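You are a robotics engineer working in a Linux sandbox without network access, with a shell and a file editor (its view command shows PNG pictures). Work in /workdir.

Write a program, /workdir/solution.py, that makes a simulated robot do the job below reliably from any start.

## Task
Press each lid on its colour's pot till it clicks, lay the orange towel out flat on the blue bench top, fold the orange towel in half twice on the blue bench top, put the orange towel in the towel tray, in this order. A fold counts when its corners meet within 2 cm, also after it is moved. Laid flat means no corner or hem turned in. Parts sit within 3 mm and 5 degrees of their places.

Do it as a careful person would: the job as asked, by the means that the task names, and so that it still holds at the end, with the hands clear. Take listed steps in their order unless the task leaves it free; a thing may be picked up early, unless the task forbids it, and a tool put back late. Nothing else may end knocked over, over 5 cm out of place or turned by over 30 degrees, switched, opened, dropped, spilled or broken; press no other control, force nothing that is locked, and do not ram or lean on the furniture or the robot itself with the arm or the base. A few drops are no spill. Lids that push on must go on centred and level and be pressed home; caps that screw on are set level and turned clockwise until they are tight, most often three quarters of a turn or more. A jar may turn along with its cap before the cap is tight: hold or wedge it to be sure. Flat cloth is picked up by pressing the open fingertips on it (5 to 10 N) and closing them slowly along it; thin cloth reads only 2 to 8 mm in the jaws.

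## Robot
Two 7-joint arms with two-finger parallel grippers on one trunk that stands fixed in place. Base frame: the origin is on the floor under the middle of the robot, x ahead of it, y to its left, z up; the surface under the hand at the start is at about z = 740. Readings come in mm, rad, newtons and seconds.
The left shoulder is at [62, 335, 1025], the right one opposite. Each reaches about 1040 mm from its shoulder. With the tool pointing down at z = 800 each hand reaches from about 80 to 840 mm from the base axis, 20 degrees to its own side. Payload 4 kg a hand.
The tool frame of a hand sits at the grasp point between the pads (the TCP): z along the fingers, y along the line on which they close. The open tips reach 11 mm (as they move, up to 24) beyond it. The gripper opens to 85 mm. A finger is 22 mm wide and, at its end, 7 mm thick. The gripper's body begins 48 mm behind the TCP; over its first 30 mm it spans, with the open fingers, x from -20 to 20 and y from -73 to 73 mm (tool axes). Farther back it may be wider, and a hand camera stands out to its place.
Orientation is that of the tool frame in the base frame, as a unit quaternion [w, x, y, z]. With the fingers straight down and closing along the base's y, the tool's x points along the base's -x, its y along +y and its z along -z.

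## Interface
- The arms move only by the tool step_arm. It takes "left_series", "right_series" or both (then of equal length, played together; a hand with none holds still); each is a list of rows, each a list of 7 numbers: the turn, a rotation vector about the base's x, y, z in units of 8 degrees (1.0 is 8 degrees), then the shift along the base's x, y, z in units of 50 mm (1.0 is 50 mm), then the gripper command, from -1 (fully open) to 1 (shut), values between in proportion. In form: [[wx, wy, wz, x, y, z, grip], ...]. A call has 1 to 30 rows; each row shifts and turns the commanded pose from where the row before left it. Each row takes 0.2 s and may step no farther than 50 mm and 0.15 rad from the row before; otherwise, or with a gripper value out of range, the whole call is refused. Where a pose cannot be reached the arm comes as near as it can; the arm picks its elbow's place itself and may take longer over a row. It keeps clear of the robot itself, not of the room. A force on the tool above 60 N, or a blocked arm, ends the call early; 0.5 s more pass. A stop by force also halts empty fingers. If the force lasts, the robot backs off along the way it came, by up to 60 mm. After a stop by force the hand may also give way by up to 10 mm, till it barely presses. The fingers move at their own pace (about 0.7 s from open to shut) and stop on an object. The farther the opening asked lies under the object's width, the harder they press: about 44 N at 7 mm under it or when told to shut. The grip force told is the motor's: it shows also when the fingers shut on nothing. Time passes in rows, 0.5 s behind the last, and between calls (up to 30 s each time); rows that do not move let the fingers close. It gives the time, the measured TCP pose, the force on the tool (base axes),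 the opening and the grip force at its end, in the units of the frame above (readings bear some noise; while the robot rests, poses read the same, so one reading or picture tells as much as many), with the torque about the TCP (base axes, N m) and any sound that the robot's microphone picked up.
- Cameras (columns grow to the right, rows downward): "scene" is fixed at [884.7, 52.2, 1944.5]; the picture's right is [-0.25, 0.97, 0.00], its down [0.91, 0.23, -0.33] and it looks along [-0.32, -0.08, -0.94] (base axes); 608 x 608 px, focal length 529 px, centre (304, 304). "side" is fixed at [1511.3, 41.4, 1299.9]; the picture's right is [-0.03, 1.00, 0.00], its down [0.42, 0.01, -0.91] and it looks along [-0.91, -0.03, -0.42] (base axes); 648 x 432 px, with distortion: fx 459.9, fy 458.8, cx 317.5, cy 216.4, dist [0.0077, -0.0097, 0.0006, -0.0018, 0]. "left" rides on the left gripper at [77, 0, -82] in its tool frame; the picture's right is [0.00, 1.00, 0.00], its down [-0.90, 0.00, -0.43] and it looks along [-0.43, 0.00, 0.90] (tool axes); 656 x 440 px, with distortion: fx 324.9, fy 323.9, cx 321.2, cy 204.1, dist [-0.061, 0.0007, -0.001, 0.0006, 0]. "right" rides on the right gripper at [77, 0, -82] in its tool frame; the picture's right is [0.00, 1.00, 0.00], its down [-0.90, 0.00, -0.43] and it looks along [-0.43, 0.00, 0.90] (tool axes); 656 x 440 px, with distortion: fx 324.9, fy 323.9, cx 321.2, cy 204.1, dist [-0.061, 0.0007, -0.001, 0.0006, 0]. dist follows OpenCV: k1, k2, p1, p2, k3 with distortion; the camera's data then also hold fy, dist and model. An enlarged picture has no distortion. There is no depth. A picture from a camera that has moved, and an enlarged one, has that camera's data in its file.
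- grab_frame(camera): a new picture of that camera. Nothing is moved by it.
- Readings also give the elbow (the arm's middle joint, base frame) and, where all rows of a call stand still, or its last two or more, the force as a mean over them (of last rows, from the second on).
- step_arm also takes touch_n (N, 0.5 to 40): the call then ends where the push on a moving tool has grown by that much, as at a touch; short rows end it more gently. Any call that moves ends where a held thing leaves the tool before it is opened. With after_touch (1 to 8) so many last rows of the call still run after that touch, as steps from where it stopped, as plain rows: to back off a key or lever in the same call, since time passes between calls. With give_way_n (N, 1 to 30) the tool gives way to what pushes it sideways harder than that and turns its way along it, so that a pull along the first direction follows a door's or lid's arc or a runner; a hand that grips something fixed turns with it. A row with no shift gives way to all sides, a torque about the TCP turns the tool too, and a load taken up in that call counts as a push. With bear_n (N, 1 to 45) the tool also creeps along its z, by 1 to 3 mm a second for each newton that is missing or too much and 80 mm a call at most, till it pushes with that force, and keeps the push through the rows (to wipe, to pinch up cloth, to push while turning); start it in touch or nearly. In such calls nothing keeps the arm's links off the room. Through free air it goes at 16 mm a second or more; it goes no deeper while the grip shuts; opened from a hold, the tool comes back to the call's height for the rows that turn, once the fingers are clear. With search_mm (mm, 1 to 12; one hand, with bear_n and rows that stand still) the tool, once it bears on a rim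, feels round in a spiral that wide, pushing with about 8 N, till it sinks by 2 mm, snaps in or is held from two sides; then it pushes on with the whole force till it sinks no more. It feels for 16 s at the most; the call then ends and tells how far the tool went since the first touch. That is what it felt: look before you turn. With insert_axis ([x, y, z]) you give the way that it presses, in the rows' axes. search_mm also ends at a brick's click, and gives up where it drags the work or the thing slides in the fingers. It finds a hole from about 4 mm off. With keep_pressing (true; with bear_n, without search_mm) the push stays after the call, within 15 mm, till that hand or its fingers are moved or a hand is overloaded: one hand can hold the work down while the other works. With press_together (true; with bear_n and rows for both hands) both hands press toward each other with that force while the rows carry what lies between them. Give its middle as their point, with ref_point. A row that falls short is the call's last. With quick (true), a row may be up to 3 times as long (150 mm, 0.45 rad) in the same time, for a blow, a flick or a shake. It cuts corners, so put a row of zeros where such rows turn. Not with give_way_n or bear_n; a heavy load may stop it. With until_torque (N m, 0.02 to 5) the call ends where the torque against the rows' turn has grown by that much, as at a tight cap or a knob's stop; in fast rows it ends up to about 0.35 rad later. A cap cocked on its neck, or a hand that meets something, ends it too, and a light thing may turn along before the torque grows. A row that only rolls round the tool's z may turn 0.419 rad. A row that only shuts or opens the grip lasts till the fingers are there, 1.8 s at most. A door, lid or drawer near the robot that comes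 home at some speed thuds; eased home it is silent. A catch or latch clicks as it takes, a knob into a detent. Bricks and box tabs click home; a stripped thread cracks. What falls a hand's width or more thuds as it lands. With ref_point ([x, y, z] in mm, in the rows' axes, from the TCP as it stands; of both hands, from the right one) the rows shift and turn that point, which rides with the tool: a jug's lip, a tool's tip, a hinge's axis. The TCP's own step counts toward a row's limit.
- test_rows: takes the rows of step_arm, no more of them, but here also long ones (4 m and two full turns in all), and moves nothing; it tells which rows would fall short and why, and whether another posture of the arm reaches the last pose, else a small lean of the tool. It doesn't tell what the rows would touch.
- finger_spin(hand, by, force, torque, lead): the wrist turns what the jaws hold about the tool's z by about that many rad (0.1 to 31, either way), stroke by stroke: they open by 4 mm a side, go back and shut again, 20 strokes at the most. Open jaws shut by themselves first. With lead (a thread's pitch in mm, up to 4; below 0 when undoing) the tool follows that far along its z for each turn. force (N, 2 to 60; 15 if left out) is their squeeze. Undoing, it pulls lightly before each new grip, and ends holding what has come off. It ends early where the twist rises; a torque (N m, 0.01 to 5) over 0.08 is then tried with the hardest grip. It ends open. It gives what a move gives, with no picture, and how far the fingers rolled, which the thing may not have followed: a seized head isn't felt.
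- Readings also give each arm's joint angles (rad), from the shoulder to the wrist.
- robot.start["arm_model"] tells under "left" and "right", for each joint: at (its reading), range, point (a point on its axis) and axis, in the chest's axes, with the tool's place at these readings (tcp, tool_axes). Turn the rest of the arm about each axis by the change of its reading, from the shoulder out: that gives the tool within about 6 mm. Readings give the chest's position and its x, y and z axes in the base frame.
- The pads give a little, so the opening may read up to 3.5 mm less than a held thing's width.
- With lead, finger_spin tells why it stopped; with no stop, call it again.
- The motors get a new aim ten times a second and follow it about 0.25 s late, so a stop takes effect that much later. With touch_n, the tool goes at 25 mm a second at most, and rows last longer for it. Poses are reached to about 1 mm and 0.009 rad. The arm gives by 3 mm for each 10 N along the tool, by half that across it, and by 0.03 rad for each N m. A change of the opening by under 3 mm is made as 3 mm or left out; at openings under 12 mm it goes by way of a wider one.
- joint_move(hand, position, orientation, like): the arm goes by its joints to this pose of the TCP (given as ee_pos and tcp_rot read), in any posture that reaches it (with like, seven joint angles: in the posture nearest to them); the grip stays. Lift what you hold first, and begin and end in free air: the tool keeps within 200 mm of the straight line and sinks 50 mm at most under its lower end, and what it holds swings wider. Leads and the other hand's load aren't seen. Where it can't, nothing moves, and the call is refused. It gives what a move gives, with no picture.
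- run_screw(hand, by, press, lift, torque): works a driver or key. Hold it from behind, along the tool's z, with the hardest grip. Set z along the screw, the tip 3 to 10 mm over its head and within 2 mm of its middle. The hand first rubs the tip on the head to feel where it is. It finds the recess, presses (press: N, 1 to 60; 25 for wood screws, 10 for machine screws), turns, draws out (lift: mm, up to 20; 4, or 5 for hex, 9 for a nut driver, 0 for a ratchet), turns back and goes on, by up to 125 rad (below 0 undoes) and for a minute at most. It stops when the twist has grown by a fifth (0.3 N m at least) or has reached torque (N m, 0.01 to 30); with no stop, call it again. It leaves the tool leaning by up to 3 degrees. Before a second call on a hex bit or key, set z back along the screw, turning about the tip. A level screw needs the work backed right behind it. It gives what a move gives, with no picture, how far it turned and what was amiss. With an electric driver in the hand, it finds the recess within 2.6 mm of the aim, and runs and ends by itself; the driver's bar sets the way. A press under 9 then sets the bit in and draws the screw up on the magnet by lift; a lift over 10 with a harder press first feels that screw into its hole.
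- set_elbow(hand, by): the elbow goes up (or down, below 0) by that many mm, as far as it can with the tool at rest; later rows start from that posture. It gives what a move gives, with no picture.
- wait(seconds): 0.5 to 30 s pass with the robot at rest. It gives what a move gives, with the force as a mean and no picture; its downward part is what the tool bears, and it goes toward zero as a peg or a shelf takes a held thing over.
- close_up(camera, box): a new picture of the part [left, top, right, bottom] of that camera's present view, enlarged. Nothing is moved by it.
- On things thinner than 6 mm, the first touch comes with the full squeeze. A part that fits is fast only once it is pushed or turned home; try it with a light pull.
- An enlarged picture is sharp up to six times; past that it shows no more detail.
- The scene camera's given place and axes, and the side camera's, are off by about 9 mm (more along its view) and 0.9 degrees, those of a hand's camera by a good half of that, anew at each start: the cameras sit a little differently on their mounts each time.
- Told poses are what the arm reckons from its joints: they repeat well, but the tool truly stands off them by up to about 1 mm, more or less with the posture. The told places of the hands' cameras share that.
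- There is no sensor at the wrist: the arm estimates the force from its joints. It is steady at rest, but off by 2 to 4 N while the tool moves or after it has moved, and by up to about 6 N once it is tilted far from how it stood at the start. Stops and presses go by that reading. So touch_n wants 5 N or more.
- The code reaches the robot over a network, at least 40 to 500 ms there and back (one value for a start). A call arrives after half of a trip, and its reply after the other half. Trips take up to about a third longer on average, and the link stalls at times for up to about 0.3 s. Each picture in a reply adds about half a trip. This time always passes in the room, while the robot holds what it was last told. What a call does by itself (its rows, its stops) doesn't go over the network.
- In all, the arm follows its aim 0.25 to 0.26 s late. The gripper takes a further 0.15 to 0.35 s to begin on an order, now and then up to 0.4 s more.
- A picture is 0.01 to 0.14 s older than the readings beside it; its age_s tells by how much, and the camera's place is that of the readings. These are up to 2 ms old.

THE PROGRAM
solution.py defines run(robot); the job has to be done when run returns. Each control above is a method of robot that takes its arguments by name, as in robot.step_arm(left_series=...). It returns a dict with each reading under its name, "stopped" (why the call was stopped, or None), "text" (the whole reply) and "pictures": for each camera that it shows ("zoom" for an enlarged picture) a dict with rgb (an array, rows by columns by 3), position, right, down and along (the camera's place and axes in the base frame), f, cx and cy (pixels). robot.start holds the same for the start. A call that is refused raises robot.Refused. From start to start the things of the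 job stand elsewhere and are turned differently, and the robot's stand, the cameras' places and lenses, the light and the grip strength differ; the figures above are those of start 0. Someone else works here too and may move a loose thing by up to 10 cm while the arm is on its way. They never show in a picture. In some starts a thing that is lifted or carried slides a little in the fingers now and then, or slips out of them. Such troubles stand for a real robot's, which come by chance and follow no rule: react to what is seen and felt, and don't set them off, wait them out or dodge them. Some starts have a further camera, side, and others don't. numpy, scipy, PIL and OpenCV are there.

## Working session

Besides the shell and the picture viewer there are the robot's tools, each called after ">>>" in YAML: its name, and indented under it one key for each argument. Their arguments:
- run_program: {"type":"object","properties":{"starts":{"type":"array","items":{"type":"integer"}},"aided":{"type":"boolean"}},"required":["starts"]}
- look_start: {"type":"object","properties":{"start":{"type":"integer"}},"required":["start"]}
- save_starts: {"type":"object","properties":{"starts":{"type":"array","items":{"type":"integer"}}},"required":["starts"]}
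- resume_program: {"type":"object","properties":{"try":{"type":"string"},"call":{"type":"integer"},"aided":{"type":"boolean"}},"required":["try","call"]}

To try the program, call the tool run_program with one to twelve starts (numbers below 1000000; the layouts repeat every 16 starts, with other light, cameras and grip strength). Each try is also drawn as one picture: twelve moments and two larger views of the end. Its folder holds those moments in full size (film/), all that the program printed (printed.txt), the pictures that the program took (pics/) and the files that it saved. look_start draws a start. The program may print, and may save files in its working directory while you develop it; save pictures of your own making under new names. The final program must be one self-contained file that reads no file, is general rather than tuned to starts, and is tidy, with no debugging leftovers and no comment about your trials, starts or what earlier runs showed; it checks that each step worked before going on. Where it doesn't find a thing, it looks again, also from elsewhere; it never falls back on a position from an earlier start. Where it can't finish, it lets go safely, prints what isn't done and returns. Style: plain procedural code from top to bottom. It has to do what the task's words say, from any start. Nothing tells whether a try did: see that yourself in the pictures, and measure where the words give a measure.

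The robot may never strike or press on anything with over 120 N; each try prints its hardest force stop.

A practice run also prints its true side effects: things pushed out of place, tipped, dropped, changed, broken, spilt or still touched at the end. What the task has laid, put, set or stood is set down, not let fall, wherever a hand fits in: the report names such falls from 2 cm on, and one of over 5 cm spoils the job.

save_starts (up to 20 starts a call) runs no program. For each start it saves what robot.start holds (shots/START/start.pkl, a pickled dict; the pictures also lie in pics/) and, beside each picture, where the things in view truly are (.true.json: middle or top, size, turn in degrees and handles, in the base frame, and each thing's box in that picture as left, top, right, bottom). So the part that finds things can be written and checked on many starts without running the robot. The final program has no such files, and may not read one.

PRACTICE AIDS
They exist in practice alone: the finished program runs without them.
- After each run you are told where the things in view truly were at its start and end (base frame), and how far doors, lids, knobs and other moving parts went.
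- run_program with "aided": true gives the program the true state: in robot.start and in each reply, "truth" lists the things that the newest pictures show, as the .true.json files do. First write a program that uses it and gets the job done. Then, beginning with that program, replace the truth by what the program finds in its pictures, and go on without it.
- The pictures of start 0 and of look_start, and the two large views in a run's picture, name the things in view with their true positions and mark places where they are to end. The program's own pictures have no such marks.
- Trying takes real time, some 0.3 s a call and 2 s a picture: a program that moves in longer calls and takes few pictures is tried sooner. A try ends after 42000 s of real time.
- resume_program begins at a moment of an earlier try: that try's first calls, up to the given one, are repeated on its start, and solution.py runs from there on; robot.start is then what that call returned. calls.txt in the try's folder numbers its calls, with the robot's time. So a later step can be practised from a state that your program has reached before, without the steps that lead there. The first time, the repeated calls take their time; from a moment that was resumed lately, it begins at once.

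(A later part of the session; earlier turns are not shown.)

```bash
cd /workdir && cat src/20_seeing.py src/35_bench.py src/40_towelsight.py
```

```text
# ---------------------------------------------------------------- seeing

def view_pose(hand, target, distance, turn=0.0):
    """The pose whose camera looks at a point from that distance, as steeply as the arm's reach lets it."""
    outward = bearing(hand, target)
    for extra in range(0, 60, 3):
        lean = 23 * heading(outward + turn) + extra * heading(outward)
        at = pose((0, 0), 0, outward + 180 + turn, OPEN, lean)
        at[:3] = target - tool_axes(at) @ (CAMERA_PLACE + distance * SIGHT_LINE)
        if within_reach(hand, at):
            break
    return at


def view_from(camera, shift=(0, 0, 0), turn=(0, 0, 0)):
    """A new picture, with the camera's told place and axes put right by a shift and a turn."""
    picture = state["robot"].grab_frame(camera=camera)["pictures"][camera]
    told_axes = np.column_stack([picture["right"], picture["down"], picture["along"]])
    smooth = cv2.GaussianBlur(picture["rgb"], (0, 0), 0.8).astype(np.float32) / 255
    return {
        "rgb": smooth, "hsv": cv2.cvtColor(smooth, cv2.COLOR_RGB2HSV),
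        "place": np.array(picture["position"]) + shift, "axes": Rotation.from_rotvec(turn).as_matrix() @ told_axes,
        "lens": np.array([[picture["f"], 0, picture["cx"]],
                          [0, picture.get("fy", picture["f"]), picture["cy"]], [0, 0, 1]], float),
        "distortion": np.array(picture.get("dist", np.zeros(5)), float)}


def snap(hand):
    move({hand: aim[hand]})
    tool = measured_axes(hand)
    return dict(view_from(hand, tool @ mount[hand][:3], tool @ mount[hand][3:]), tool=tool)


def look(hand, place, z, distance, turn=0.0):
    travel(hand, view_pose(hand, np.array([place[0], place[1], z]), distance, turn))
    return snap(hand)


def on_level(view, pixels, z):
    """Where the rays through these pixels meet the level z."""
    flat = cv2.undistortPoints(np.reshape(pixels, (-1, 1, 2)).astype(float), view["lens"], view["distortion"])
    rays = np.column_stack([flat[:, 0], np.ones(len(flat))]) @ view["axes"].T
    return view["place"][:2] + rays[:, :2] * (z - view["place"][2]) / np.minimum(rays[:, 2:], -0.05)


def to_pixels(view, points):
    local = (np.reshape(points, (-1, 3)) - view["place"]) @ view["axes"]
    flat = local[:, :2] / np.maximum(local[:, 2:], 1.0)
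    square = np.minimum((flat ** 2).sum(1, keepdims=True), 3.0)
    k1, k2, p1, p2, k3 = view["distortion"]
    bent = flat * (1 + square * (k1 + square * (k2 + square * k3)) + 2 * flat @ [[p2], [p1]]) + square * [p2, p1]
    return bent * np.diag(view["lens"])[:2] + view["lens"][:2, 2]


def sample(view, image, points):
    """The values of an image of this view at some points of the room."""
    columns, rows = np.round(to_pixels(view, points)).astype(int).T
    return image[rows.clip(0, image.shape[0] - 1), columns.clip(0, image.shape[1] - 1)]


def outlines(mask, least_area):
    found = cv2.findContours(mask.astype(np.uint8), cv2.RETR_EXTERNAL, cv2.CHAIN_APPROX_NONE)[0]
    return [outline[:, 0] for outline in found if cv2.contourArea(outline) > least_area]


def tinted(hsv, hue, spread, least_saturation):
    return (np.abs(wrap(hsv[..., 0] - hue)) < spread) & (hsv[..., 1] > least_saturation) & (hsv[..., 2] > 0.1)


def fit_circle(points):
    """Centre, radius and scatter of the circle through some points."""
    middle = points.mean(0)
    offsets = points - middle
    terms = np.column_stack([2 * offsets, np.ones(len(points))])
    centre = middle + np.linalg.lstsq(terms, (offsets ** 2).sum(1), rcond=None)[0][:2]
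    radii = np.linalg.norm(points - centre, axis=1)
    return centre, radii.mean(), radii.std()


# ---------------------------------------------------------------- the free strip of bench

TRAY_RIM, TRAY_HALF = BENCH + 35, np.array([150.0, 120.0])
RACK_HALF = np.array([152.0, 30.0])
PLAN_ORIGIN, PLAN_SHAPE = np.array([150, -650]), (900, 1400)


def disc_kernel(radius):
    return cv2.getStructuringElement(cv2.MORPH_ELLIPSE, (2 * radius + 1, 2 * radius + 1))


def look_down(hand, place, distance):
    """A view from straight above a place, its long side along x and the fingers out of the way."""
    park(OTHER[hand])
    target = place + [0, SIDE[hand] * distance / 10]
    return look(hand, target, BENCH, distance, -SIDE[hand] * 90 - bearing(hand, target))


def redrawn(view, z):
    """The level z of a view as seen from above at 1 mm a cell, rows along x and columns along y."""
    rows, columns = (size // 5 for size in PLAN_SHAPE)
    cells = np.stack(np.mgrid[:rows, :columns], -1) * 5 + 2 + PLAN_ORIGIN
    pixels = to_pixels(view, np.dstack([cells, np.full((rows, columns), z)])).reshape(rows, columns, 2)
    return cv2.remap(view["rgb"], cv2.resize(pixels.astype(np.float32), PLAN_SHAPE[::-1]), None, cv2.INTER_LINEAR)


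def largest_outline(mask, least_area):
    """The places round the largest patch of a redrawn view."""
    return max(outlines(mask, least_area), key=cv2.contourArea, default=np.zeros((0, 2)))[:, ::-1] + 1.0 * PLAN_ORIGIN


def box_round(points):
    """Centre, long axis (pointing ahead) and sizes of the smallest rectangle round some points."""
    centre, sizes, angle = cv2.minAreaRect(points.astype(np.float32))
    return np.array(centre), heading(wrap(angle + 90 * (sizes[0] < sizes[1]), 180)), np.sort(sizes)[::-1]


def tones(rgb):
    """How much bluer and how much lighter than the bench each cell is."""
    red, green, blue = np.moveaxis(np.log(rgb + 0.02), -1, 0)
    lit = rgb.max(-1) > 0.2
    bench = lit & (np.abs(blue - red - np.percentile((blue - red)[lit], 75)) < 0.08)
    return blue - red - np.median((blue - red)[bench]), green - np.median(green[bench])


def find_tray(spots):
    """Looks down on these spots till it has the white tray squarely below the camera."""
    for distance in (520, 440):
        for spot in spots:
            for _ in range(3):
                blueness, lightness = tones(redrawn(look_down("left", spot, distance), TRAY_RIM))
                white = (np.abs(blueness + 0.39) < 0.31) & (lightness > np.maximum(-0.05, 0.2 + blueness))
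                outline = largest_outline(cv2.morphologyEx(white.astype(np.uint8), cv2.MORPH_OPEN, disc_kernel(1)), 15000)
                if len(outline) == 0:
                    break
                centre, along, sizes = box_round(outline)
                note('tray', np.round(centre), round(angle_of(along)), np.round(sizes))  #dev
                if length(centre - spot) < 100 and np.abs(sizes - 2 * TRAY_HALF).max() < 14:
                    state["tray"] = (centre, along, TRAY_HALF)
                    return
                spot = centre
    raise Trouble("the tray was not found")


def find_near_edge():
    """Where the blue of the bench begins, coming from the robot."""
    for back in (60, 140, 0):
        spot = np.array([state["rack"][0][0] - back, state["middle"]])
        blueness, lightness = tones(redrawn(look_down("left", spot, 480), BENCH))
        column = int(spot[1] - PLAN_ORIGIN[1])
        blue = ((np.abs(blueness) < 0.14) & (lightness > -0.5))[:, column - 150:column + 50].mean(1) > 0.6
        first = np.argmax(np.convolve(blue, np.ones(12), "valid") == 12)
        if 0 < first < state["rack"][0][0] - RACK_HALF[0] - PLAN_ORIGIN[0] + 10:
            return float(PLAN_ORIGIN[0] + first)
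    raise Trouble("the bench's edge was not found")


def tray_spots():
    return [state["rack"][0] + offset for offset in ((70, 660), (70, 900), (300, 660), (70, 420), (300, 900))]


def find_free_strip():
    """Finds the strip between the pots' rack and the tray, and the bench's near edge."""
    pots = np.array(list(state["pots"].values()))
    state["rack"] = (pots.mean(0), np.linalg.svd(pots - pots.mean(0))[2][0], RACK_HALF)
    find_tray(tray_spots())
    bounds = [centre[1] + way * (half @ np.abs(along[::-1]))
              for (centre, along, half), way in ((state["rack"], 1), (state["tray"], -1))]
    state["middle"], state["half width"] = np.mean(bounds), np.ptp(bounds) / 2
    state["near"] = find_near_edge()
    note('strip', state['near'], np.round(bounds))  #dev


def strip_place(depth, aside=0.0):
    """A place on the free strip, that far in from the near edge."""
    return np.array([state["near"] + depth, state["middle"] + aside])


def outside(box, place):
    """How far a place is outside the rack or the tray; below 0 inside."""
    centre, along, half_sizes = state[box]
    beyond = np.abs([(place - centre) @ along, (place - centre) @ left_of(along)]) - half_sizes
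    return length(np.maximum(beyond, 0)) + min(beyond.max(), 0)


def room_at(place):
    """How far a place is from the rack, the tray's walls and the near edge."""
    return min(place[0] - state["near"] + 12, outside("rack", place), abs(outside("tray", place) + 3) - 3)


# ---------------------------------------------------------------- seeing the towel

TOWEL_LENGTH, TOWEL_WIDTH = 426.0, 294.0


def plan_of(view, z=BENCH + 2):
    """Where a view shows orange, where cloth (stripes included) and where bare ground, and the towel's outline."""
    rgb = redrawn(view, z)
    hsv = cv2.cvtColor(rgb, cv2.COLOR_RGB2HSV)
    orange = tinted(hsv, 19, 10, 0.45)
    if orange.any():
        hue, saturation, brightness = np.median(hsv[orange], axis=0)
        orange = tinted(hsv, hue, 7, max(0.45, 0.68 * saturation)) & (hsv[..., 2] > 0.33 * brightness)
    orange = cv2.morphologyEx(orange.astype(np.uint8), cv2.MORPH_OPEN, disc_kernel(2))
    cloth = cv2.morphologyEx(orange, cv2.MORPH_CLOSE, disc_kernel(9))
    cloth = cv2.morphologyEx(cloth, cv2.MORPH_OPEN, disc_kernel(3))
    return {"orange": orange, "cloth": cloth, "bare": (cloth == 0) & (hsv[..., 2] > 0.25),
            "rgb": rgb,  #dev
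            "outline": largest_outline(cloth, 2500)}


def share(plan, layer, places):
    """The part of some places at which a layer of the plan is set."""
    rows, columns = np.round(np.reshape(places, (-1, 2)) - PLAN_ORIGIN).astype(int).T
    return plan[layer][rows.clip(0, PLAN_SHAPE[0] - 1), columns.clip(0, PLAN_SHAPE[1] - 1)].mean()


def patch(origin, first, first_steps, second, second_steps):
    return [origin + a * first + b * second for a in first_steps for b in second_steps]


def evenly_spaced(outline):
    closed = np.vstack([outline, outline[:1]])
    closed[1:-1] = (closed[:-2] + closed[1:-1] + closed[2:]) / 3
    run = np.append(0, np.cumsum(np.linalg.norm(np.diff(closed, axis=0), axis=1)))
    return np.column_stack([np.interp(np.arange(0, run[-1]), run, closed[:, axis]) for axis in (0, 1)])


def fit_line(points):
    """A point on the line, its direction from the first point to the last, and the scatter about it."""
    middle = points.mean(0)
    along, across = np.linalg.svd(points - middle, full_matrices=False)[2]
    return middle, along * np.sign(along @ (points[-1] - points[0])), np.std(points @ across)


def crossing(start, first, end, second):
    """Where the line from `start` along `first` meets that from `end` along `second`."""
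    return start + first * np.linalg.solve(np.column_stack([first, -second]), end - start)[0]


def stripe_mismatch(plan, start, hem, side):
    """Near 0 where the cloth is plain along that hem and then shows one stripe running with it."""
    profile = np.array([share(plan, "orange", patch(start, hem, range(7, 45, 2), side, [way])) for way in range(60)])
    stripe = 24 + np.argmin(profile[24:48])
    return profile[stripe] + 1 - profile[5:stripe - 10].mean()


def corners_of(plan):
    """The points that stick out of the towel's outline, those most like a corner of its own first.

    Each has its tip, the directions of its hem and side, and a flaw: under 1 for a corner that is square,
    has straight edges, lies clear on the bench and shows the first stripe along its hem.
    """
    if len(plan["outline"]) == 0:
        return []
    points = evenly_spaced(plan["outline"])
    before, after = np.roll(points, 28, 0), np.roll(points, -28, 0)
    bulge = np.linalg.norm(points - (before + after) / 2, axis=1)
    corners = []
    for index in np.argsort(-bulge):
        if bulge[index] < 9:
            break
        nearby = np.take(bulge, range(index - 20, index + 21), mode="wrap")
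        if bulge[index] < nearby.max() or not share(plan, "cloth", (before[index] + after[index]) / 2):
            continue
        (start, first, wobble), (end, second, waver) = (
            fit_line(np.take(points, index + way * np.arange(7, 52), 0, mode="wrap")) for way in (1, -1))
        skew = abs(np.degrees(np.arccos(np.clip(first @ second, -1, 1))) - 90)
        tip = points[index]
        if skew < 40:
            tip = crossing(start, first, end, second)
        mismatch, hem, side = min(((stripe_mismatch(plan, tip, hem, side), hem, side)
                                   for hem, side in ((first, second), (second, first))), key=lambda fit: fit[0])
        around = patch(tip, hem, range(0, 41, 8), side, [-8]) + patch(tip, side, range(0, 41, 8), hem, [-8])
        flaws = [skew / 20, max(wobble, waver) / 2.2, length(tip - points[index]) / 9, mismatch / 0.5,
                 (1 - share(plan, "bare", around)) / 0.4, 1.5 * (tip[0] < state["near"] + 6)]
        corners.append({"tip": tip if length(tip - points[index]) < 9 else points[index], "hem": hem, "side": side,
                        "inward": unit(hem + side), "flaw": max(flaws), "woven": max(flaws) < 1.3})
        corners[-1]['flaws'] = np.round(flaws, 2)  #dev
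    return sorted(corners, key=lambda corner: corner["flaw"])


def hem_end(plan, corner):
    """Follows a hem from its corner along the outline; gives its other end, or None if too little of it is bare."""
    points = evenly_spaced(plan["outline"])
    start = np.argmin(np.linalg.norm(points - corner["tip"], axis=1))
    track = max((np.take(points, start + way * np.arange(350), 0, mode="wrap") for way in (1, -1)),
                key=lambda track: (track[40] - track[0]) @ corner["hem"])
    for end in range(60, 330):
        back = unit(track[end - 55] - track[end])
        if unit(track[end] - track[end + 12]) @ back < np.cos(np.radians(40)):
            break
    sense = np.sign(left_of(corner["hem"]) @ corner["side"])
    stretches = [(track[way], unit(track[way + 50] - track[way])) for way in range(20, end - 80, 20)]
    striped = [stripe_mismatch(plan, place, hem, sense * left_of(hem)) < 0.5 for place, hem in stretches]
    tip, side = track[end + 4], -sense * left_of(back)
    if not 215 < length(tip - corner["tip"]) < TOWEL_WIDTH + 14 or np.mean(striped) < 0.8:
        return None
    return {"tip": tip, "hem": back, "side": side, "inward": unit(back + side), "flaw": 2.0, "woven": True}


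def bare_hems(plan):
    """The hems that lie open to the hands, the best first, each as its clean corner and its other end."""
    corners = corners_of(plan)
    hems = []
    for corner in corners:
        end = hem_end(plan, corner) if corner["flaw"] < 1.2 else None
        if end:
            match = [other for other in corners if length(other["tip"] - end["tip"]) < 16 and other["flaw"] < 1]
            hems.append((corner, match[0] if match and match[0]["hem"] @ end["hem"] > 0.8 else end))
    return sorted(hems, key=lambda hem: 20 * (hem[0]["flaw"] + hem[1]["flaw"]) - length(hem[0]["tip"] - hem[1]["tip"]))


def shape_of(plan):
    """The four-sided figure that the towel's edges make.

    It has a centre, a long axis, sizes and corners; `gaps` tells how far the cloth stays short of each corner,
    `ends` how much the lengths of facing edges differ, and `stray` how crooked the worst edge is.
    """
    points = evenly_spaced(plan["outline"])
    centre, along, sizes = box_round(points)
    edges = []
    for outward, half in zip((along, left_of(along), -along, -left_of(along)), np.tile(sizes / 2, 2)):
        ahead, aside = (points - centre) @ outward, (points - centre) @ left_of(outward)
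        abreast = np.abs(aside) < 0.7 * (sizes.sum() / 2 - half)
        on_edge = abreast & (ahead > min(half / 2, ahead[abreast].max() - 10))
        edges.append(fit_line(points[on_edge][np.argsort(aside[on_edge])]))
    corners = np.array([crossing(*edge[:2], *following[:2]) for edge, following in zip(edges, edges[1:] + edges[:1])])
    lengths = np.linalg.norm(corners - np.roll(corners, -1, 0), axis=1).reshape(2, 2)
    shape = {"centre": corners.mean(0), "along": unit(corners[0] - corners[1] + corners[3] - corners[2]),
             "sizes": lengths.mean(0), "ends": np.ptp(lengths, axis=0), "corners": corners,
             "gaps": np.linalg.norm(points - corners[:, None], axis=2).min(1), "stray": max(edge[2] for edge in edges)}
    note('shape', np.round(shape['centre']), round(angle_of(shape['along'])), *[np.round(shape[k], 1) for k in ('sizes', 'ends', 'gaps', 'stray')])  #dev
    return shape


def on_stripe(plan, place, across):
    """The place moved along `across` onto the middle of the stripe beside it."""
    ways = np.arange(-20, 21)
    pale = [1.001 - share(plan, "orange", patch(place, across, [way], left_of(across), range(-10, 11, 2)))
            for way in ways]
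    return place + across * np.average(ways, weights=pale)


def edge_near(plan, place, inward, reach):
    """The place moved along `inward`, by `reach` at most, onto the edge of the cloth; as it is where none shows."""
    covered = [share(plan, "cloth", patch(place, inward, [way], left_of(inward), range(-8, 9, 2))) > 0.5
               for way in range(-reach, reach)]
    return place + inward * (np.argmax(covered) - reach if np.argmax(covered) else 0)


def undisturbed(plan, close_plan):
    """Whether a closer look shows the towel where the plan has it."""
    roomy = {"cloth": cv2.dilate(plan["cloth"], disc_kernel(12))}
    note('undisturbed', len(close_plan['outline']) and round(share(roomy, 'cloth', close_plan['outline']), 3))  #dev
    return len(close_plan["outline"]) > 0 and share(roomy, "cloth", close_plan["outline"]) > 0.9


def overview(distance=520.0, expected=None):
    """A plan of the whole towel, wherever it lies."""
    spots = [strip_place(*spot) for spot in ((230, 0), (230, 200), (230, -200), (430, 0), (230, 400), (230, -400))]
    for spot in spots if expected is None else [expected] + spots:
        for _ in range(3):
            plan = plan_of(look_down("left" if spot[1] > -120 else "right", spot, distance))
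            if len(plan["outline"]) == 0:
                break
            seen = (plan["outline"].min(0) + plan["outline"].max(0)) / 2
            if abs(seen[1] - spot[1]) < 35 and abs(seen[0] - spot[0]) < 120:
                break
            spot = seen
        if len(plan["outline"]):
            report('overview')  #dev
            return plan
    raise Trouble("the towel was not found")
```

```bash
cd /workdir && cat src/60_spread.py; cat dev/expB.py dev/exp41.py dev/two.sh build.py dev/common.py
```

```text
# ---------------------------------------------------------------- laying it out flat

HEM_SPAN = TOWEL_WIDTH - 2 * SIDE_INSET   # between two holds on the corners of a hem
HEM_DROP = TOWEL_LENGTH - HEM_INSET - 8   # how far the towel hangs down from them
CLEAN = 0.8                               # the most flaw that a corner may have to be trusted as one of the towel's own


def hand_for(corner):
    """The hand that, holding this corner, has the hem hanging on the robot's side of its fingers."""
    return "left" if left_of(corner["hem"]) @ corner["side"] > 0 else "right"


def can_pinch(hand, corner):
    try:
        pressing_poses({hand: corner_grip(corner)}, PINCH_OPENING)
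    except Lost:
        return False
    return True


def take_hold(plan, stacked, skip):
    """Pinches the towel at its best corner after `skip` of them; gives the hand, and whether that corner is clean.

    Once it has been folded, its own corners are those on the near right.
    """
    corners = [corner for corner in corners_of(plan) if corner_grip(corner)]
    if stacked:
        corners.sort(key=lambda corner: corner["tip"].sum())
    for corner in (corners[skip:] + corners[:skip])[:4]:
        fitting = hand_for(corner) if corner["woven"] else "left" if corner["inward"][1] < 0 else "right"
        hand = fitting if can_pinch(fitting, corner) else OTHER[fitting]
        park(OTHER[hand])
        taken = take_corner(hand, corner, first_opening=PINCH_OPENING if corner["woven"] and not stacked else NIP_OPENING)
        if taken:
            return hand, taken["flaw"] < CLEAN and hand_for(taken) == hand
    raise Lost


def trail_out(hand):
    """Hangs the towel from a hand and trails it out on the bench; gives the corners at its end, the best first."""
    side = SIDE[hand]
    rise = leant_out(hand, shifted(aim[hand], [0, 0, max(0.0, 930 - aim[hand][2])]))
    carry({hand: rise}, {hand: holding(hand, strip_place(210, -side * 140), 530, (0, -side))}, {"rows": 3})
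    carry({hand: holding(hand, strip_place(210, side * 120), 270, (0, -side))},
          {hand: holding(hand, strip_place(210, side * 225), 150, (0, -side))}, step=30)
    expected = strip_place(210, -side * 60)
    plan = plan_of(look(OTHER[hand], expected, BENCH, 400, side * 90 - bearing(OTHER[hand], expected)))
    trailing = [corner for corner in corners_of(plan)
                if length(corner["tip"] - fingertips(hand)[:2]) > 215 and side * corner["inward"][1] > -0.2]
    note('trailing', [(np.round(c['tip']), c['flaws']) for c in trailing])  #dev
    return sorted(trailing, key=lambda corner: 40 * np.clip(corner["flaw"], 1, 2) + side * corner["tip"][1])


def leave_lying(hand):
    """Lowers a hold to the bench and lets go, without disturbing the rest of the towel."""
    park(OTHER[hand])
    place = np.clip(fingertips(hand)[:2], strip_place(0, -160), strip_place(600, 160))
    move({hand: holding(hand, place, 15, (0, -SIDE[hand]))}, step=30)
    let_go([hand])


def lay_as_triangle(keeper):
    """Lays the towel down from two opposite ends and lets go of one; the corners between point to the robot."""
    free, side = OTHER[keeper], SIDE[keeper]
    span = np.clip(held_line()[1] - 10, 240, 320)
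    carry(both_holding(strip_place(200), 280, span), both_holding(strip_place(150), 390, span))
    span = tauten(strip_place(150), 390, 390)
    carry(both_holding(strip_place(20), 330, span), {"rows": 2}, step=25)
    side_view()  #dev
    aside = next((side * way for way in range(-20, 90, 10)
                  if room_at(strip_place(360, side * (way - span / 2))) > 60), side * 90)
    carry(both_holding(strip_place(125), 215, span), both_holding(strip_place(320, aside), 72, span),
          both_holding(strip_place(360, aside), 68, span), step=26)
    carry({free: holding(free, strip_place(360, aside - side * (span / 2 - 15)), 20, (0, side))}, step=20)
    let_go([free])
    raise_elbow(keeper)


def take_other_end_of_hem(keeper):
    """Looks for the corner whose hem runs to the hand that holds the triangle, and pinches it with the other."""
    free, held = OTHER[keeper], fingertips(keeper)[:2]
    corners = corners_of(plan_of(look(free, held - [200, SIDE[keeper] * 150], BENCH, 380)))
    note('peaks', keeper, np.round(held), [(np.round(c['tip']), round(float(c['flaw']), 1), round(c['hem'] @ unit(held - c['tip']), 2), round(length(held - c['tip']))) for c in corners])  #dev
    for corner in corners:
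        to_keeper = held - corner["tip"]
        if corner["woven"] and corner["hem"] @ unit(to_keeper) > 0.88 and 155 < length(to_keeper) < TOWEL_WIDTH + 5:
            return take_corner(free, corner) is not None
    return False


def take_hem_by_triangle(plan, stacked, skip):
    """Tries to get hold of both ends of a hem of the crumpled towel; where it cannot, it leaves cleaner corners bare."""
    keeper, trusted = take_hold(plan, stacked, skip)
    trailing = trail_out(keeper)
    if not trailing:
        put_down()
        return False
    trusted = trusted and thickness(keeper) < 3.5
    note('keeper', keeper, trusted, thickness(keeper), [round(float(c['flaw']), 1) for c in trailing])  #dev
    if trusted or all(corner["flaw"] >= CLEAN for corner in trailing):
        if any(take_corner(OTHER[keeper], corner, deep=trusted) for corner in trailing[:2]):
            lay_as_triangle(keeper)
            if take_other_end_of_hem(keeper):
                return True
    leave_lying(keeper)
    return False


def take_bare_hem(ends):
    """Pinches both ends of a hem at once; tells whether it has them."""
    left, right = sorted(ends, key=lambda end: -end["tip"][1] - 0.15 * SIDE[hand_for(end)] * TOWEL_WIDTH / 2)
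    return pinch({"left": corner_grip(left), "right": corner_grip(right)}, 24)


def lay_from_hem():
    """Lays the towel down toward the robot, till the held hem is past the bench's edge and can fall open there.

    A towel that trails bunched up would slide off, so that one is left well in on the bench.
    """
    span = np.clip(held_line()[1], 200, HEM_SPAN - 8)
    hoist(strip_place(300), HEM_DROP + 45, span, 90)
    span = tauten(strip_place(300), HEM_DROP + 45, HEM_SPAN)
    path = laying_path(strip_place(-24), heading(180), HEM_DROP)
    carry(both_holding(path[0][0], HEM_DROP + 30, span), both_holding(*path[0], span), {"rows": 2}, step=25)
    side_view()  #dev
    carry(*[both_holding(*station, span) for station in path[1:-1]], step=24)
    inner_strip = patch(strip_place(120), heading(0), range(0, 290, 10), heading(90), range(-200, 201, 10))
    covered = share(plan_of(view_from("scene")), "cloth", inner_strip)
    note('covered', round(covered, 2))  #dev
    depth, height = (max(-50, 212 - state["near"]), 12) if covered > 0.47 else (130, 28)
    carry(both_holding(strip_place(depth), height, span), step=24)
    report('laid')  #dev
    let_go(HANDS)


def hangs_over_edge(outline):
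    """Whether the towel lies open across the bench's near edge."""
    at_edge = outline[outline[:, 0] < state["near"] + 22]
    far_end = outline[outline[:, 0] > outline[:, 0].max() - 70]
    return len(at_edge) > 0 and np.ptp(at_edge[:, 1]) > 200 and np.ptp(far_end[:, 1]) > 250


def front():
    """How far in from the near edge the hands can work on a hem."""
    return max(28, 315 - state["near"])


def draw_in(plan):
    """Presses the shut fingertips on the towel's far end and slides it till all of it is on the bench."""
    shape = shape_of(plan)
    far = shape["corners"][np.argsort(shape["corners"][:, 0])[2:]]
    across = unit(far[0] - far[1]) * np.sign(far[0][1] - far[1][1])
    start, goal = far.mean(0) + 75 * left_of(across), strip_place(front() + TOWEL_LENGTH - 75)

    def pressing(part):
        way = unit(across + part * (heading(90) - across))
        return {hand: level_pose(hand, start + part * (goal - start) + SIDE[hand] * 122 * way, -2, 180, 0) for hand in HANDS}

    hover(pressing(0))
    touch_down(pressing(0), 12)
    move({"rows": 2}, *[{hand: shifted(at, [0, 0, 2]) for hand, at in pressing(part).items()}
                        for part in np.linspace(0.1, 1, 10)], step=16, bear_n=7)
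    withdraw(HANDS)


def lies_flat(shape):
    """Whether the towel shows its full size, straight edges and all four corners."""
    full_size = np.all(shape["sizes"] > [TOWEL_LENGTH - 6, TOWEL_WIDTH - 15])
    return full_size and shape["ends"].max() < 15 and shape["gaps"].max() < 9 and shape["stray"] < 3.2


def nearly_flat(shape):
    return np.all(shape["sizes"] > [TOWEL_LENGTH - 70, TOWEL_WIDTH - 14]) and shape["stray"] < 4.2


def smooth_corners(shape):
    """Wipes out the corners that are curled or turned in, and the near hem if that is folded back."""
    along, folded_back = shape["along"], TOWEL_LENGTH - shape["sizes"][0]
    for end in (-1, 1):
        strokes = {}
        for corner, gap in zip(shape["corners"], shape["gaps"]):
            side = np.sign((corner - shape["centre"]) @ left_of(along))
            hand, outward = "left" if side > 0 else "right", unit(end * along + side * left_of(along))
            if end * (corner - shape["centre"]) @ along < 0:
                continue
            if end < 0 and folded_back > 12:
                strokes[hand] = (corner + (folded_back + 26) * along - side * 30 * left_of(along), -along)
            elif gap > 6:
                strokes[hand] = (corner - max(70, 2 * gap + 26) * outward, outward)
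        note('strokes', end, list(strokes))  #dev
        if strokes:
            for hand in set(HANDS) - set(strokes):
                park(hand)
            smooth_out(strokes, 14)


def spread_towel(stacked):
    """Lays the towel out flat, choosing each move by how it lies; gives its plan.

    `stacked` tells that it may still be folded, so that what looks like a corner is several of them.
    """
    draws = wipes = hem_grasps = losses = 0
    while True:
        plan = overview()
        shape = shape_of(plan)
        if lies_flat(shape):
            return plan
        stacked = stacked and not nearly_flat(shape)
        hems = [hem for hem in bare_hems(plan) if all(corner_grip(end) for end in hem)]
        try:
            if hangs_over_edge(plan["outline"]) and draws < 2 and not stacked:
                note('ACTION draw')  #dev
                draws += 1
                draw_in(plan)
            elif nearly_flat(shape) and wipes < 1:
                note('ACTION smooth')  #dev
                wipes += 1
                smooth_corners(shape)
            elif state["reply"]["time"] > state["deadline"]:
                raise Trouble("the towel could not be laid out flat in time")
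            else:
                note('ACTION', hem_grasps, [[(np.round(c['tip']), round(float(c['flaw']), 1)) for c in hem] for hem in hems])  #dev
                if hems and hem_grasps < 3 and not stacked:
                    hem_grasps += 1
                    held = take_bare_hem(hems[-1 if nearly_flat(shape) else 0])
                else:
                    hem_grasps = 0
                    held = take_hem_by_triangle(plan, stacked, losses % 3)
                stacked, losses = False, 0
                if held:
                    lay_from_hem()
                    draws = wipes = 0
        except Lost:
            note('LOST', __import__('traceback').format_exc().split('File')[-2:])  #dev
            losses += 1
            put_down()
TOWEL_TIME = 750
def report(tag):
    for t in state['reply'].get('truth', []):
        if t['name'] == 'orange towel':
            o = np.array(t['own_corners']); d = lambda i, j: round(length(o[i] - o[j]))
            note('REPORT', tag, 'hems', d(0, 1), d(3, 2), 'sides', d(0, 3), d(1, 2), 'diag', d(0, 2), d(1, 3), 'top', t['top_z'], 'open', t['lies_open'], np.round(o - [0, 0, 740]).astype(int).tolist())
    if tag in ('eased','hanging','station'): side_view()
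import os
f3=lambda v:'('+' '.join(f'{x:3.0f}' for x in v)+')'
def lg(tag,h='right'):
    o=own()-[0,0,740]; T,B,t,b=state['ids']; p=fingertips(h)-[0,0,740]
    note('LG',tag,'tip',f3(p),'T',f3(o[T]),'B',f3(o[B]),'b',f3(o[b]),'t',f3(o[t]),'most',round(max(length(p-q) for p in o for q in o)),'top',truth('orange towel')['top_z']-740,f3(reading(h,'ft_force')))
def report(tag): pass
def name_corners():
    o=own(); R=np.argsort(o[:,1])[:2]; L=np.argsort(o[:,1])[2:]
    T,B=R[np.argsort(o[R,0])]; t=[i for i in L if {i,T} in ({0,1},{2,3})][0]; b=[i for i in L if i!=t][0]
    state['ids']=(T,B,t,b)
def zm():
    o=own().mean(0); side_zoom([o[0]+70,o[1]+50,760],36)
V={104:dict(fence=False),105:dict(fence=True)}
def run(robot):
    dev_start(robot,True); state['half width']=240; cams(robot)
    v=V[int(os.path.basename(os.getcwd()).split('_')[0])]; name_corners()
    plan=overview(430,own().mean(0)[:2]+[100,0])
    try:
        plan=fold_again(plan); lg('folded'); zm(); shape=shape_of(plan)
        along=shape['along']; across=left_of(along); angle=angle_of(along)
        edge,loop=(nearest(shape['corners'],shape['centre']-100*along+s*70*across,200)+20*along for s in (-1,1))
        note('edge',edge,'loop',loop)
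        def at(h,place,z): return level_pose(h,place,z,angle+180,0)
        def both(way,z):
            places={'right':edge+(way-7)*across}
            if v['fence']: places['left']=loop+8*across
            return kept_apart(places,lambda h,lean:level_pose(h,places[h],z,angle+180,0,lean*0))
        if not v['fence']: park('left')
        hover(dict(sorted(both(-12,0).items()))); move(both(-12,8),step=20)
        for h,p in both(-12,-3).items(): move({h:p},step=4,touch_n=5)
        z={h:aim[h][2] for h in both(0,0)}; lg('down')
        for way in (0,8,16,24,32,40):
            move({h:np.array([*p[:2],z[h]+0.7,*p[3:]]) for h,p in both(way,0).items()},step=4); lg(f'push {way}')
            if way in (16,32,40): zm()
        move(both(10,3),step=8); lg('back'); move(both(10,50)); lg('up'); zm()
        shape_of(overview(400,shape['centre']))
    except Lost: note('LOST',__import__('traceback').format_exc().split('File')[-2:])
#!/bin/bash
# two.sh RUN...: logs and a sheet of the zooms of these runs
cd /workdir; date; rm -f v/p_*.png
for r in "$@"; do d=$(basename runs/${r}_start*); echo $d; grep "## " runs/$d/trace.txt | cut -c1-215; tail -3 runs/$d/printed.txt; python3 dev/zs.py $d zoom ${COLS:-5} ${WID:-384} && cp v/a.png v/p_$r.png; done
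python3 -c "
import cv2,glob,numpy as np
cv2.imwrite('/workdir/v/a.png',np.vstack([cv2.imread(f) for f in sorted(glob.glob('/workdir/v/p_*.png'))]))"
"""build.py [final] [runfile]: joins src/*.py into solution.py"""
import sys,glob,re
final='final' in sys.argv
alt=[a for a in sys.argv[1:] if a.endswith('.py')]
files=sorted(glob.glob('/workdir/src/[0-9]*.py'))
text=''.join(open(f).read() for f in files)+''.join('\n\n'+open(f).read() for f in alt)
if final: text=''.join(l for l in text.splitlines(True) if not l.rstrip().endswith('#dev'))
else: text=text.replace('import cv2\n',"import sys; sys.path.insert(0,'/workdir/dev')\nfrom tracer import Trace\nnote=lambda *a:None\nimport cv2\n",1)
open('/workdir/solution.py','w').write(text)
compile(text,'solution.py','exec'); print(len(text.splitlines()),'lines')
def truth(name):
    for t in state['reply'].get('truth',[]):
        if t['name']==name: return t
def own(): return np.array(truth('orange towel')['own_corners'])
def dev_zone():
    import os,json,glob
    n=int(os.getcwd().split('start')[-1]); state['n']=n; T={}
    for f in sorted(glob.glob(f'/workdir/shots/{n%16}/pics/*.true.json')):
        d=json.load(open(f)); T.update({t['name']:t for t in (d if isinstance(d,list) else d['things'])})
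    b=T['blue bench top']['top']; t=T['tray']; a=np.radians(t['yaw'])
    edge=t['top'][1]-120*abs(np.sin(a))-150*abs(np.cos(a))
    state['near']=b[0]-359; state['middle']=(edge+b[1]-270)/2; state['T']=T; state['rack']=(np.array([state['near']+199,b[1]-300]),heading(0),np.array([152,30]))
    state['tray']=(np.array(t['top'][:2]),heading(wrap(t['yaw']+90,180)),np.array([150,120])); state['twist']={h:180 for h in HANDS}; state['deadline']=1e9
def dev_start(robot,resume=False):
    import pickle
    robot = Trace(robot); globals()['note'] = robot.note
    if resume:
        state.update(robot=robot,reply=robot.start,told='')
        for h in HANDS:
            aim[h]=pose((0,0),0,bearing(h,reading(h,'ee_pos'))+180,0 if thickness(h)<12 else thickness(h)); adopt_measured_pose(h)
    else: take_over(robot)
    dev_zone(); M=pickle.load(open('/workdir/dev/mounts.pkl','rb'))
    if state['n'] in M: mount.update(M[state['n']])
    elif not resume: survey()
def rel(tag,mid=None,line=None):
    if mid is None: mid,_,line=held_line()
    o=own(); a=heading(line); note('REL',tag,[(round((p[:2]-mid)@a),round((p[:2]-mid)@left_of(a)),round(p[2]-740)) for p in o],'most',round(max(length(p-q) for p in o for q in o)),'flat',round(max(length((p-q)[:2]) for p in o for q in o)),'top',truth('orange towel')['top_z'],[(thickness(h),float(reading(h,'grasp_force')),float(reading(h,'ft_force')[2])) for h in HANDS])
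def pics():
    for h in HANDS: state['robot'].grab_frame(camera=h)
    side_view()
def slant_pose(hand,target,distance,extra,turn=0):
    out=bearing(hand,target)+turn; at=pose((0,0),0,out+180,OPEN,(23+extra)*heading(out))
    at[:3]=target-tool_axes(at)@(CAMERA_PLACE+distance*SIGHT_LINE); return at
def zoom(hand,target,half=55):
    v=snap(hand); c=to_pixels(v,target)[0]; c=np.clip(c,[half*1.5,half],[655-half*1.5,439-half])
    state['robot'].close_up(camera=hand,box=[int(c[0]-half*1.5),int(c[1]-half),int(c[0]+half*1.5),int(c[1]+half)])
def moved(tag,o0):
    note('MOVED',tag,np.round(own()-o0).astype(int).tolist(),'top',truth('orange towel')['top_z'],[(thickness(h),float(reading(h,'grasp_force'))) for h in HANDS],np.round(fingertips('right'),1))
def side_zoom(target,half=45):
    if 'side' not in state['cams']: return
    p=state['cams']['side']; d=np.array(target)-p['position']; z=d@np.array(p['along'])
    c=np.array([p['cx']+p['f']*(d@np.array(p['right']))/z,p['cy']+p['f']*(d@np.array(p['down']))/z])
    state['robot'].close_up(camera='side',box=[int(c[0]-half*1.5),int(c[1]-half),int(c[0]+half*1.5),int(c[1]+half)])
def cams(robot):
    state['cams']={}
    for c in ('side','scene'):
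        try: state['cams'][c]=state['robot'].grab_frame(camera=c)['pictures'][c]
        except state['robot'].Refused: pass
```

```bash
cd /workdir && for d in runs/097_*; do echo $d $(stat -c %y $d/printed.txt | cut -c12-19) first pic $(ls -tr $d/pics | head -1) $(stat -c %y $d/pics/$(ls -tr $d/pics | head -1) | cut -c12-19) $(tail -1 $d/calls.txt | cut -c1-60); done; cat dev/tracer.py; nproc
```

```text
runs/097_start131 02:18:57 first pic 578_right.png 00:00:00 524 1035.3 s step_arm
runs/097_start133 02:00:48 first pic 343_left.png 00:00:00 301 496.2 s step_arm
runs/097_start134 02:24:36 first pic 568_left.png 00:00:00 513 1080.2 s step_arm
runs/097_start135 02:27:07 first pic 575_left.png 00:00:00 520 1107.2 s step_arm
runs/097_start136 02:33:47 first pic 587_left.png 00:00:00 531 1219.1 s step_arm
runs/097_start137 02:02:58 first pic 350_left.png 00:00:00 306 601.2 s step_arm
runs/097_start138 02:25:20 first pic 601_left.png 00:00:00 546 1101.8 s step_arm
runs/097_start139 02:21:23 first pic 517_left.png 00:00:00 465 895.9 s step_arm
runs/097_start140 02:26:29 first pic 545_left.png 00:00:00 489 1100.8 s step_arm
runs/097_start141 02:25:13 first pic 542_right.png 00:00:00 489 1044.6 s step_arm
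runs/097_start142 02:22:59 first pic 557_right.png 00:00:00 505 1053.2 s step_arm
runs/097_start143 02:23:19 first pic 545_left.png 00:00:00 493 1054.1 s step_arm
"""Development wrapper: writes each call, its reply and the truth to trace.txt; keeps pictures with their state."""
import numpy as np, time, pickle, sys, builtins, cv2
class Trace:
    def __init__(s,robot):
        s.r=robot; s.start=robot.start; s.Refused=robot.Refused; s.f=open('trace.txt','w',buffering=1); s.n=0; s.t0=time.time(); s.state=robot.start
    def note(s,*a): s.f.write('## '+' '.join(map(str,a))+'\n')
    def __getattr__(s,name):
        def call(**kw):
            try: r=getattr(s.r,name)(**kw)
            except s.Refused as e:
                s.f.write(f'REFUSED {name} {e}\n'); raise
            s.n+=1
            opts={k:(len(v) if k.endswith('series') else v) for k,v in kw.items() if k not in('like','orientation')}
            fr=sys._getframe(1); who=[]
            while fr and fr.f_code.co_name!='run' and len(who)<4: who.append(fr.f_code.co_name); fr=fr.f_back
            line=f"{s.n} {name[:4]} {'<'.join(w for w in who if w not in('move','<genexpr>'))} {' '.join(f'{k[:5]}={v}' for k,v in opts.items())}"
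            if 'time' in r:
                s.state=r
                line+=f" t={r['time']} real={time.time()-s.t0:.0f}"
                for h in('left','right'):
                    if h+'_series' in kw or kw.get('hand')==h: line+=f"\n     {h[0]} {r[h+'_ee_pos']} F={r[h+'_ft_force']} w={r[h+'_gripper_width']} g={r[h+'_grasp_force']} q={np.round(r[h+'_joint angles'],1).tolist()}"
                ex=[l for l in r['text'].split('\n') if not l.startswith(('time','left_','right_','chest')) and 'joints allow' not in l and not l.startswith('stops so far')]
                if ex: line+='\n     !! '+' | '.join(ex)
                for t in r.get('truth',[]):
                    if t['name']=='orange towel':
                        x=f"\n     towel {np.round(t['own_corners']).astype(int).tolist()} open={t['lies_open']} top={t['top_z']}"
                        if x!=getattr(s,'__dict__').get('lt'): line+=x; s.lt=x
                    elif 'lid' in t['name']:
                        x=(t['centre'],t['tilt'])
                        if x!=s.__dict__.get(t['name']): line+=f"\n     {t['name']} {x}"; s.__dict__[t['name']]=x
            elif name=='test_rows': line+=' '+r['text']
            for c,p in r['pictures'].items():
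                q={k:v for k,v in p.items() if k!='rgb'}; q['jpg']=cv2.imencode('.png',p['rgb'])[1]
                pickle.dump(dict(mount=dict(sys._getframe(1).f_globals.get('mount',{})),cam=q,camera=kw.get('camera'),who=who,truth=r.get('truth'),state={k:v for k,v in s.state.items() if k not in('pictures','text')}),open(f'shot_{s.n:03d}.pkl','wb'))
            s.f.write(line+'\n')
            return r
        return call
def load(f):
    d=pickle.load(open(f,'rb')); d['cam']['rgb']=cv2.imdecode(d['cam'].pop('jpg'),1); return d
2
```

```bash
cd /workdir && grep -h -E "pinched|examine|ACTION" runs/097_start13[3-9]/trace.txt | cut -c1-130 | head -150
```

```text
## ACTION 0 []
## examine right [464. 132.] [(array([463., 131.]), array([0.19, 0.5 , 0.19, 0.  , 0.  , 0.  ]))]
## pinched right [466.  99.] w 2.3 g 36.4 lean 1 twist -176
## examine left [494.  59.] [(array([494.,  58.]), array([0.08, 0.34, 0.21, 0.  , 0.  , 0.  ]))]
## pinched left [499.  -2.] w 1.9 g 37.1 lean 0 twist 134
## examine left [ 417. -150.] [(array([ 417., -151.]), array([0.09, 0.53, 0.07, 0.  , 0.  , 0.  ]))]
## pinched left [ 448. -139.] w 2.3 g 36.7 lean 0 twist -178
## ACTION draw
## pinched left [519.  50.] w 2.3 g 36.9 lean 4 twist -179
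## pinched right [ 518. -204.] w 2.3 g 36.8 lean 4 twist -180
## pinched right [ 376. -169.] w 4.6 g 36.9 lean 6 twist -180
## pinched left [ 570. -139.] w 1.9 g 37.0 lean 6 twist 82
## pinched left [585. -11.] w 4.9 g 37.2 lean 6 twist 90
## ACTION 0 []
## examine left [ 614. -115.] [(array([643., -88.]), array([0.52, 1.21, 0.94, 0.  , 0.  , 0.  ]))]
## examine right [ 537. -106.] [(array([537., -92.]), array([2.13, 0.66, 0.  , 0.61, 0.83, 0.  ]))]
## pinched right [550. -63.] w 0.0 g 0.0 lean 0 twist -90
## examine right [537. -92.] [(array([528., -99.]), array([2.02, 0.94, 0.  , 1.08, 0.21, 0.  ]))]
## pinched right [542. -70.] w 2.4 g 42.3 lean 0 twist -90
## ACTION 0 []
## examine left [583. -37.] [(array([583., -40.]), array([0.34, 0.43, 0.38, 0.  , 0.  , 0.  ]))]
## pinched left [564. -70.] w 3.2 g 34.0 lean 0 twist 7
## examine right [ 440. -112.] [(array([ 440., -114.]), array([0.32, 0.4 , 0.21, 0.  , 0.  , 0.  ]))]
## pinched right [467. -60.] w 1.9 g 41.9 lean 0 twist -138
## ACTION 0 []
## examine left [ 609. -237.] [(array([ 603., -231.]), array([0.04, 0.35, 0.23, 0.  , 0.  , 0.  ]))]
## pinched left [ 613. -200.] w 1.3 g 41.9 lean 24 twist 179
## ACTION 0 []
## examine left [ 408. -193.] [(array([ 409., -194.]), array([1.  , 1.03, 0.96, 0.  , 0.  , 0.  ]))]
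## pinched left [ 446. -189.] w 4.5 g 41.7 lean 0 twist -160
## examine right [ 510. -131.] [(array([ 509., -129.]), array([0.41, 0.83, 0.4 , 1.06, 0.  , 0.  ]))]
## pinched right [ 535. -106.] w 2.4 g 41.8 lean 0 twist 170
## examine right [418.  65.] [(array([418.,  65.]), array([0.15, 0.38, 0.34, 0.  , 0.  , 0.  ]))]
## pinched right [450.  54.] w 2.4 g 42.0 lean 0 twist 177
## ACTION draw
## ACTION smooth
## ACTION 0 [[(array([310., 122.]), 0.5), (array([ 311., -172.]), 0.7)], [(array([ 311., -172.]), 0.7), (array([310., 122.]), 0.5)
## pinched left [709.  92.] w 2.4 g 41.8 lean 6 twist -169
## pinched right [ 711. -155.] w 2.4 g 41.5 lean 6 twist 180
## ACTION draw
## pinched left [519.  89.] w 1.9 g 41.6 lean 4 twist -180
## pinched right [ 519. -165.] w 2.4 g 42.2 lean 4 twist 180
## pinched right [ 376. -166.] w 3.2 g 41.9 lean 6 twist 180
## pinched left [ 571. -139.] w 1.9 g 41.8 lean 6 twist 82
## pinched left [562.  35.] w 4.8 g 41.4 lean 6 twist 90
## ACTION 0 []
## examine right [555. 224.] [(array([522., 240.]), array([1.39, 0.89, 0.17, 2.  , 0.  , 0.  ]))]
## pinched right [528. 268.] w 1.6 g 41.8 lean 22 twist -144
## examine left [529.  94.] [(array([526.,  96.]), array([0.12, 0.54, 0.23, 0.78, 0.  , 0.  ]))]
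## pinched left [559.  45.] w 2.9 g 41.6 lean 0 twist -136
## ACTION 0 []
## examine right [558. 209.] [(array([557., 214.]), array([0.24, 0.57, 0.17, 0.  , 0.  , 0.  ]))]
## pinched right [561. 182.] w 2.5 g 32.8 lean 8 twist -175
## examine left [609.  77.] [(array([608.,  78.]), array([0.12, 0.38, 0.34, 0.  , 0.  , 0.  ]))]
## pinched left [579.  26.] w 2.9 g 33.2 lean 0 twist 134
## examine left [501. -96.] [(array([499., -96.]), array([0.07, 0.48, 0.12, 0.  , 0.  , 0.  ]))]
## pinched left [532. -90.] w 2.5 g 33.2 lean 0 twist -179
## ACTION draw
## pinched left [554.  95.] w 2.5 g 33.2 lean 4 twist 180
## pinched right [ 553. -159.] w 2.5 g 32.9 lean 4 twist 180
## pinched right [ 374. -164.] w 4.0 g 33.1 lean 6 twist 180
## pinched left [ 569. -140.] w 2.5 g 32.2 lean 6 twist 82
## ACTION 0 []
## examine right [341. -91.] [(array([340., -87.]), array([0.35, 0.89, 0.82, 0.42, 0.  , 0.  ]))]
## pinched right [365. -69.] w 0.7 g 32.8 lean 0 twist -173
## examine right [340. -87.] [(array([331., -85.]), array([0.05, 0.74, 0.84, 0.  , 0.  , 0.  ]))]
## pinched right [361. -70.] w 2.5 g 32.3 lean 0 twist -179
## ACTION 0 []
## examine right [496. 100.] [(array([495., 105.]), array([0.2 , 0.32, 0.21, 0.  , 0.  , 0.  ]))]
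## pinched right [500.  71.] w 2.5 g 33.2 lean 0 twist 176
## examine left [579.  75.] [(array([576.,  78.]), array([0.4 , 1.07, 1.03, 2.4 , 0.  , 0.  ]))]
## pinched left [573.  46.] w 6.1 g 20.2 lean 0 twist 90
## examine left [ 516. -151.] [(array([ 513., -150.]), array([1.15, 0.5 , 0.34, 0.11, 0.  , 0.  ]))]
## pinched left [ 530. -129.] w 2.9 g 33.0 lean 0 twist 157
## ACTION 0 []
## examine left [ 662. -131.] [(array([ 661., -130.]), array([0.27, 0.54, 0.26, 0.  , 0.  , 0.  ]))]
## pinched left [ 633. -114.] w 2.5 g 33.0 lean 6 twist -5
## examine right [ 577. -145.] [(array([ 568., -153.]), array([1.25, 0.3 , 0.41, 0.81, 0.21, 0.  ]))]
## pinched right [ 523. -113.] w 0.0 g 26.3 lean 0 twist -34
## examine right [ 568. -153.] [(array([ 575., -158.]), array([1.24, 0.82, 0.59, 0.47, 0.  , 0.  ]))]
## pinched right [ 530. -119.] w 0.0 g 26.8 lean 0 twist -35
## examine right [ 470. -135.] [(array([ 485., -151.]), array([1.91, 1.02, 0.48, 1.16, 1.04, 0.  ]))]
## pinched right [ 506. -127.] w 2.9 g 33.2 lean 0 twist -90
## ACTION 0 [[(array([723., 176.]), 0.7), (array([519.,  42.]), 2.0)]]
## pinched left [707. 146.] w 2.2 g 32.8 lean 2 twist 2
## pinched right [552.  41.] w 2.5 g 32.7 lean 8 twist 180
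## ACTION draw
## ACTION smooth
## ACTION 0 []
## examine right [531. 107.] [(array([532., 106.]), array([0.02, 0.62, 0.07, 0.  , 0.  , 0.  ]))]
## pinched right [522.  75.] w 2.4 g 24.3 lean 0 twist -179
## examine left [465.  -8.] [(array([467.,  -8.]), array([0.26, 0.4 , 0.41, 0.  , 0.  , 0.  ]))]
## pinched left [470. -68.] w 1.9 g 23.7 lean 0 twist 132
## examine left [ 364. -219.] [(array([ 364., -219.]), array([0.  , 0.42, 0.11, 0.  , 0.  , 0.  ]))]
## pinched left [ 395. -205.] w 2.4 g 23.5 lean 0 twist 180
## ACTION draw
## pinched left [521. -17.] w 2.4 g 24.2 lean 4 twist 180
## pinched right [ 519. -271.] w 2.4 g 23.5 lean 4 twist -180
## pinched right [ 372. -232.] w 4.9 g 24.2 lean 6 twist 180
## pinched left [ 566. -205.] w 2.4 g 23.2 lean 12 twist 82
## ACTION 0 []
## examine right [ 350. -202.] [(array([ 351., -202.]), array([0.02, 0.31, 0.63, 0.32, 0.  , 0.  ]))]
## pinched right [ 379. -185.] w 0.0 g 18.0 lean 0 twist -180
## examine right [ 351. -202.] [(array([ 348., -202.]), array([0.1 , 0.56, 0.78, 0.  , 0.  , 0.  ]))]
## pinched right [ 377. -185.] w 2.4 g 24.1 lean 0 twist 178
## examine left [ 487. -103.] [(array([ 486., -101.]), array([0.4 , 1.11, 0.45, 0.13, 0.  , 0.  ]))]
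## pinched left [ 450. -149.] w 0.8 g 22.8 lean 0 twist -139
## examine left [ 486. -101.] [(array([ 486., -104.]), array([0.73, 1.46, 0.6 , 0.5 , 0.  , 0.  ]))]
## pinched left [ 450. -152.] w 1.6 g 24.4 lean 0 twist -139
## examine left [ 407. -257.] [(array([ 407., -255.]), array([0.95, 0.56, 0.82, 0.  , 0.  , 0.  ]))]
## pinched left [ 424. -233.] w 2.4 g 23.6 lean 0 twist 161
## ACTION 0 []
## examine right [536. -34.] [(array([537., -34.]), array([0.24, 0.35, 0.39, 0.  , 0.  , 0.  ]))]
## pinched right [511. -57.] w 2.4 g 23.9 lean 0 twist 175
## examine left [458. -27.] [(array([460., -24.]), array([0.14, 0.25, 0.22, 2.  , 0.  , 0.  ]))]
## pinched left [477. -52.] w 2.4 g 23.9 lean 0 twist 90
## examine left [ 406. -229.] [(array([ 403., -224.]), array([0.87, 0.35, 0.36, 0.  , 0.  , 0.  ]))]
## pinched left [ 428. -210.] w 3.2 g 24.0 lean 0 twist 162
## ACTION draw
## pinched left [529. -20.] w 2.4 g 23.4 lean 4 twist 180
## pinched right [ 529. -274.] w 2.4 g 23.9 lean 4 twist 180
## pinched right [ 374. -232.] w 3.2 g 23.9 lean 6 twist 180
## pinched left [ 573. -205.] w 2.4 g 23.7 lean 11 twist 82
## pinched left [580. -63.] w 2.4 g 23.8 lean 6 twist 90
## pinched left [580. -63.] w 4.1 g 23.6 lean 6 twist 90
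## ACTION 0 []
## examine right [544. 114.] [(array([545., 114.]), array([0.75, 0.58, 0.46, 0.  , 0.  , 0.  ]))]
## pinched right [554.  87.] w 2.0 g 43.3 lean 0 twist -165
## examine left [583.  -4.] [(array([582.,  -2.]), array([0.27, 0.48, 0.41, 0.  , 0.  , 0.  ]))]
## pinched left [585. -62.] w 2.0 g 44.0 lean 0 twist 48
## examine left [ 514. -167.] [(array([ 513., -166.]), array([0.01, 0.35, 0.09, 0.  , 0.  , 0.  ]))]
## pinched left [ 545. -154.] w 2.4 g 43.9 lean 0 twist -180
## ACTION draw
## pinched left [554.  34.] w 2.4 g 43.5 lean 4 twist 180
## pinched right [ 555. -220.] w 2.0 g 43.7 lean 4 twist -180
## pinched right [ 373. -166.] w 3.2 g 33.6 lean 5 twist -180
## pinched left [ 570. -141.] w 2.0 g 44.3 lean 5 twist 82
## pinched left [573. -41.] w 4.4 g 43.7 lean 6 twist 90
## ACTION 0 []
## examine right [477.  31.] [(array([477.,  32.]), array([0.42, 0.6 , 0.46, 0.  , 0.  , 0.  ]))]
## pinched right [492.   5.] w 2.3 g 20.4 lean 0 twist -172
## examine left [664. -14.] [(array([664., -13.]), array([0.21, 0.37, 0.4 , 0.  , 0.  , 0.  ]))]
## pinched left [632. -64.] w 2.1 g 19.7 lean 0 twist 132
## examine left [ 545. -234.] [(array([ 545., -235.]), array([0.1 , 0.5 , 0.21, 0.  , 0.  , 0.  ]))]
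## pinched left [ 576. -220.] w 2.3 g 19.5 lean 10 twist -178
## ACTION draw
## ACTION smooth
## ACTION 0 [[(array([825.,  25.]), 0.5), (array([ 824., -269.]), 0.7)], [(array([ 824., -269.]), 0.7), (array([825.,  25.]), 0.5)
## pinched left [420. -10.] w 2.3 g 20.1 lean 4 twist 178
## pinched right [ 439. -263.] w 2.3 g 19.6 lean 4 twist -177
```

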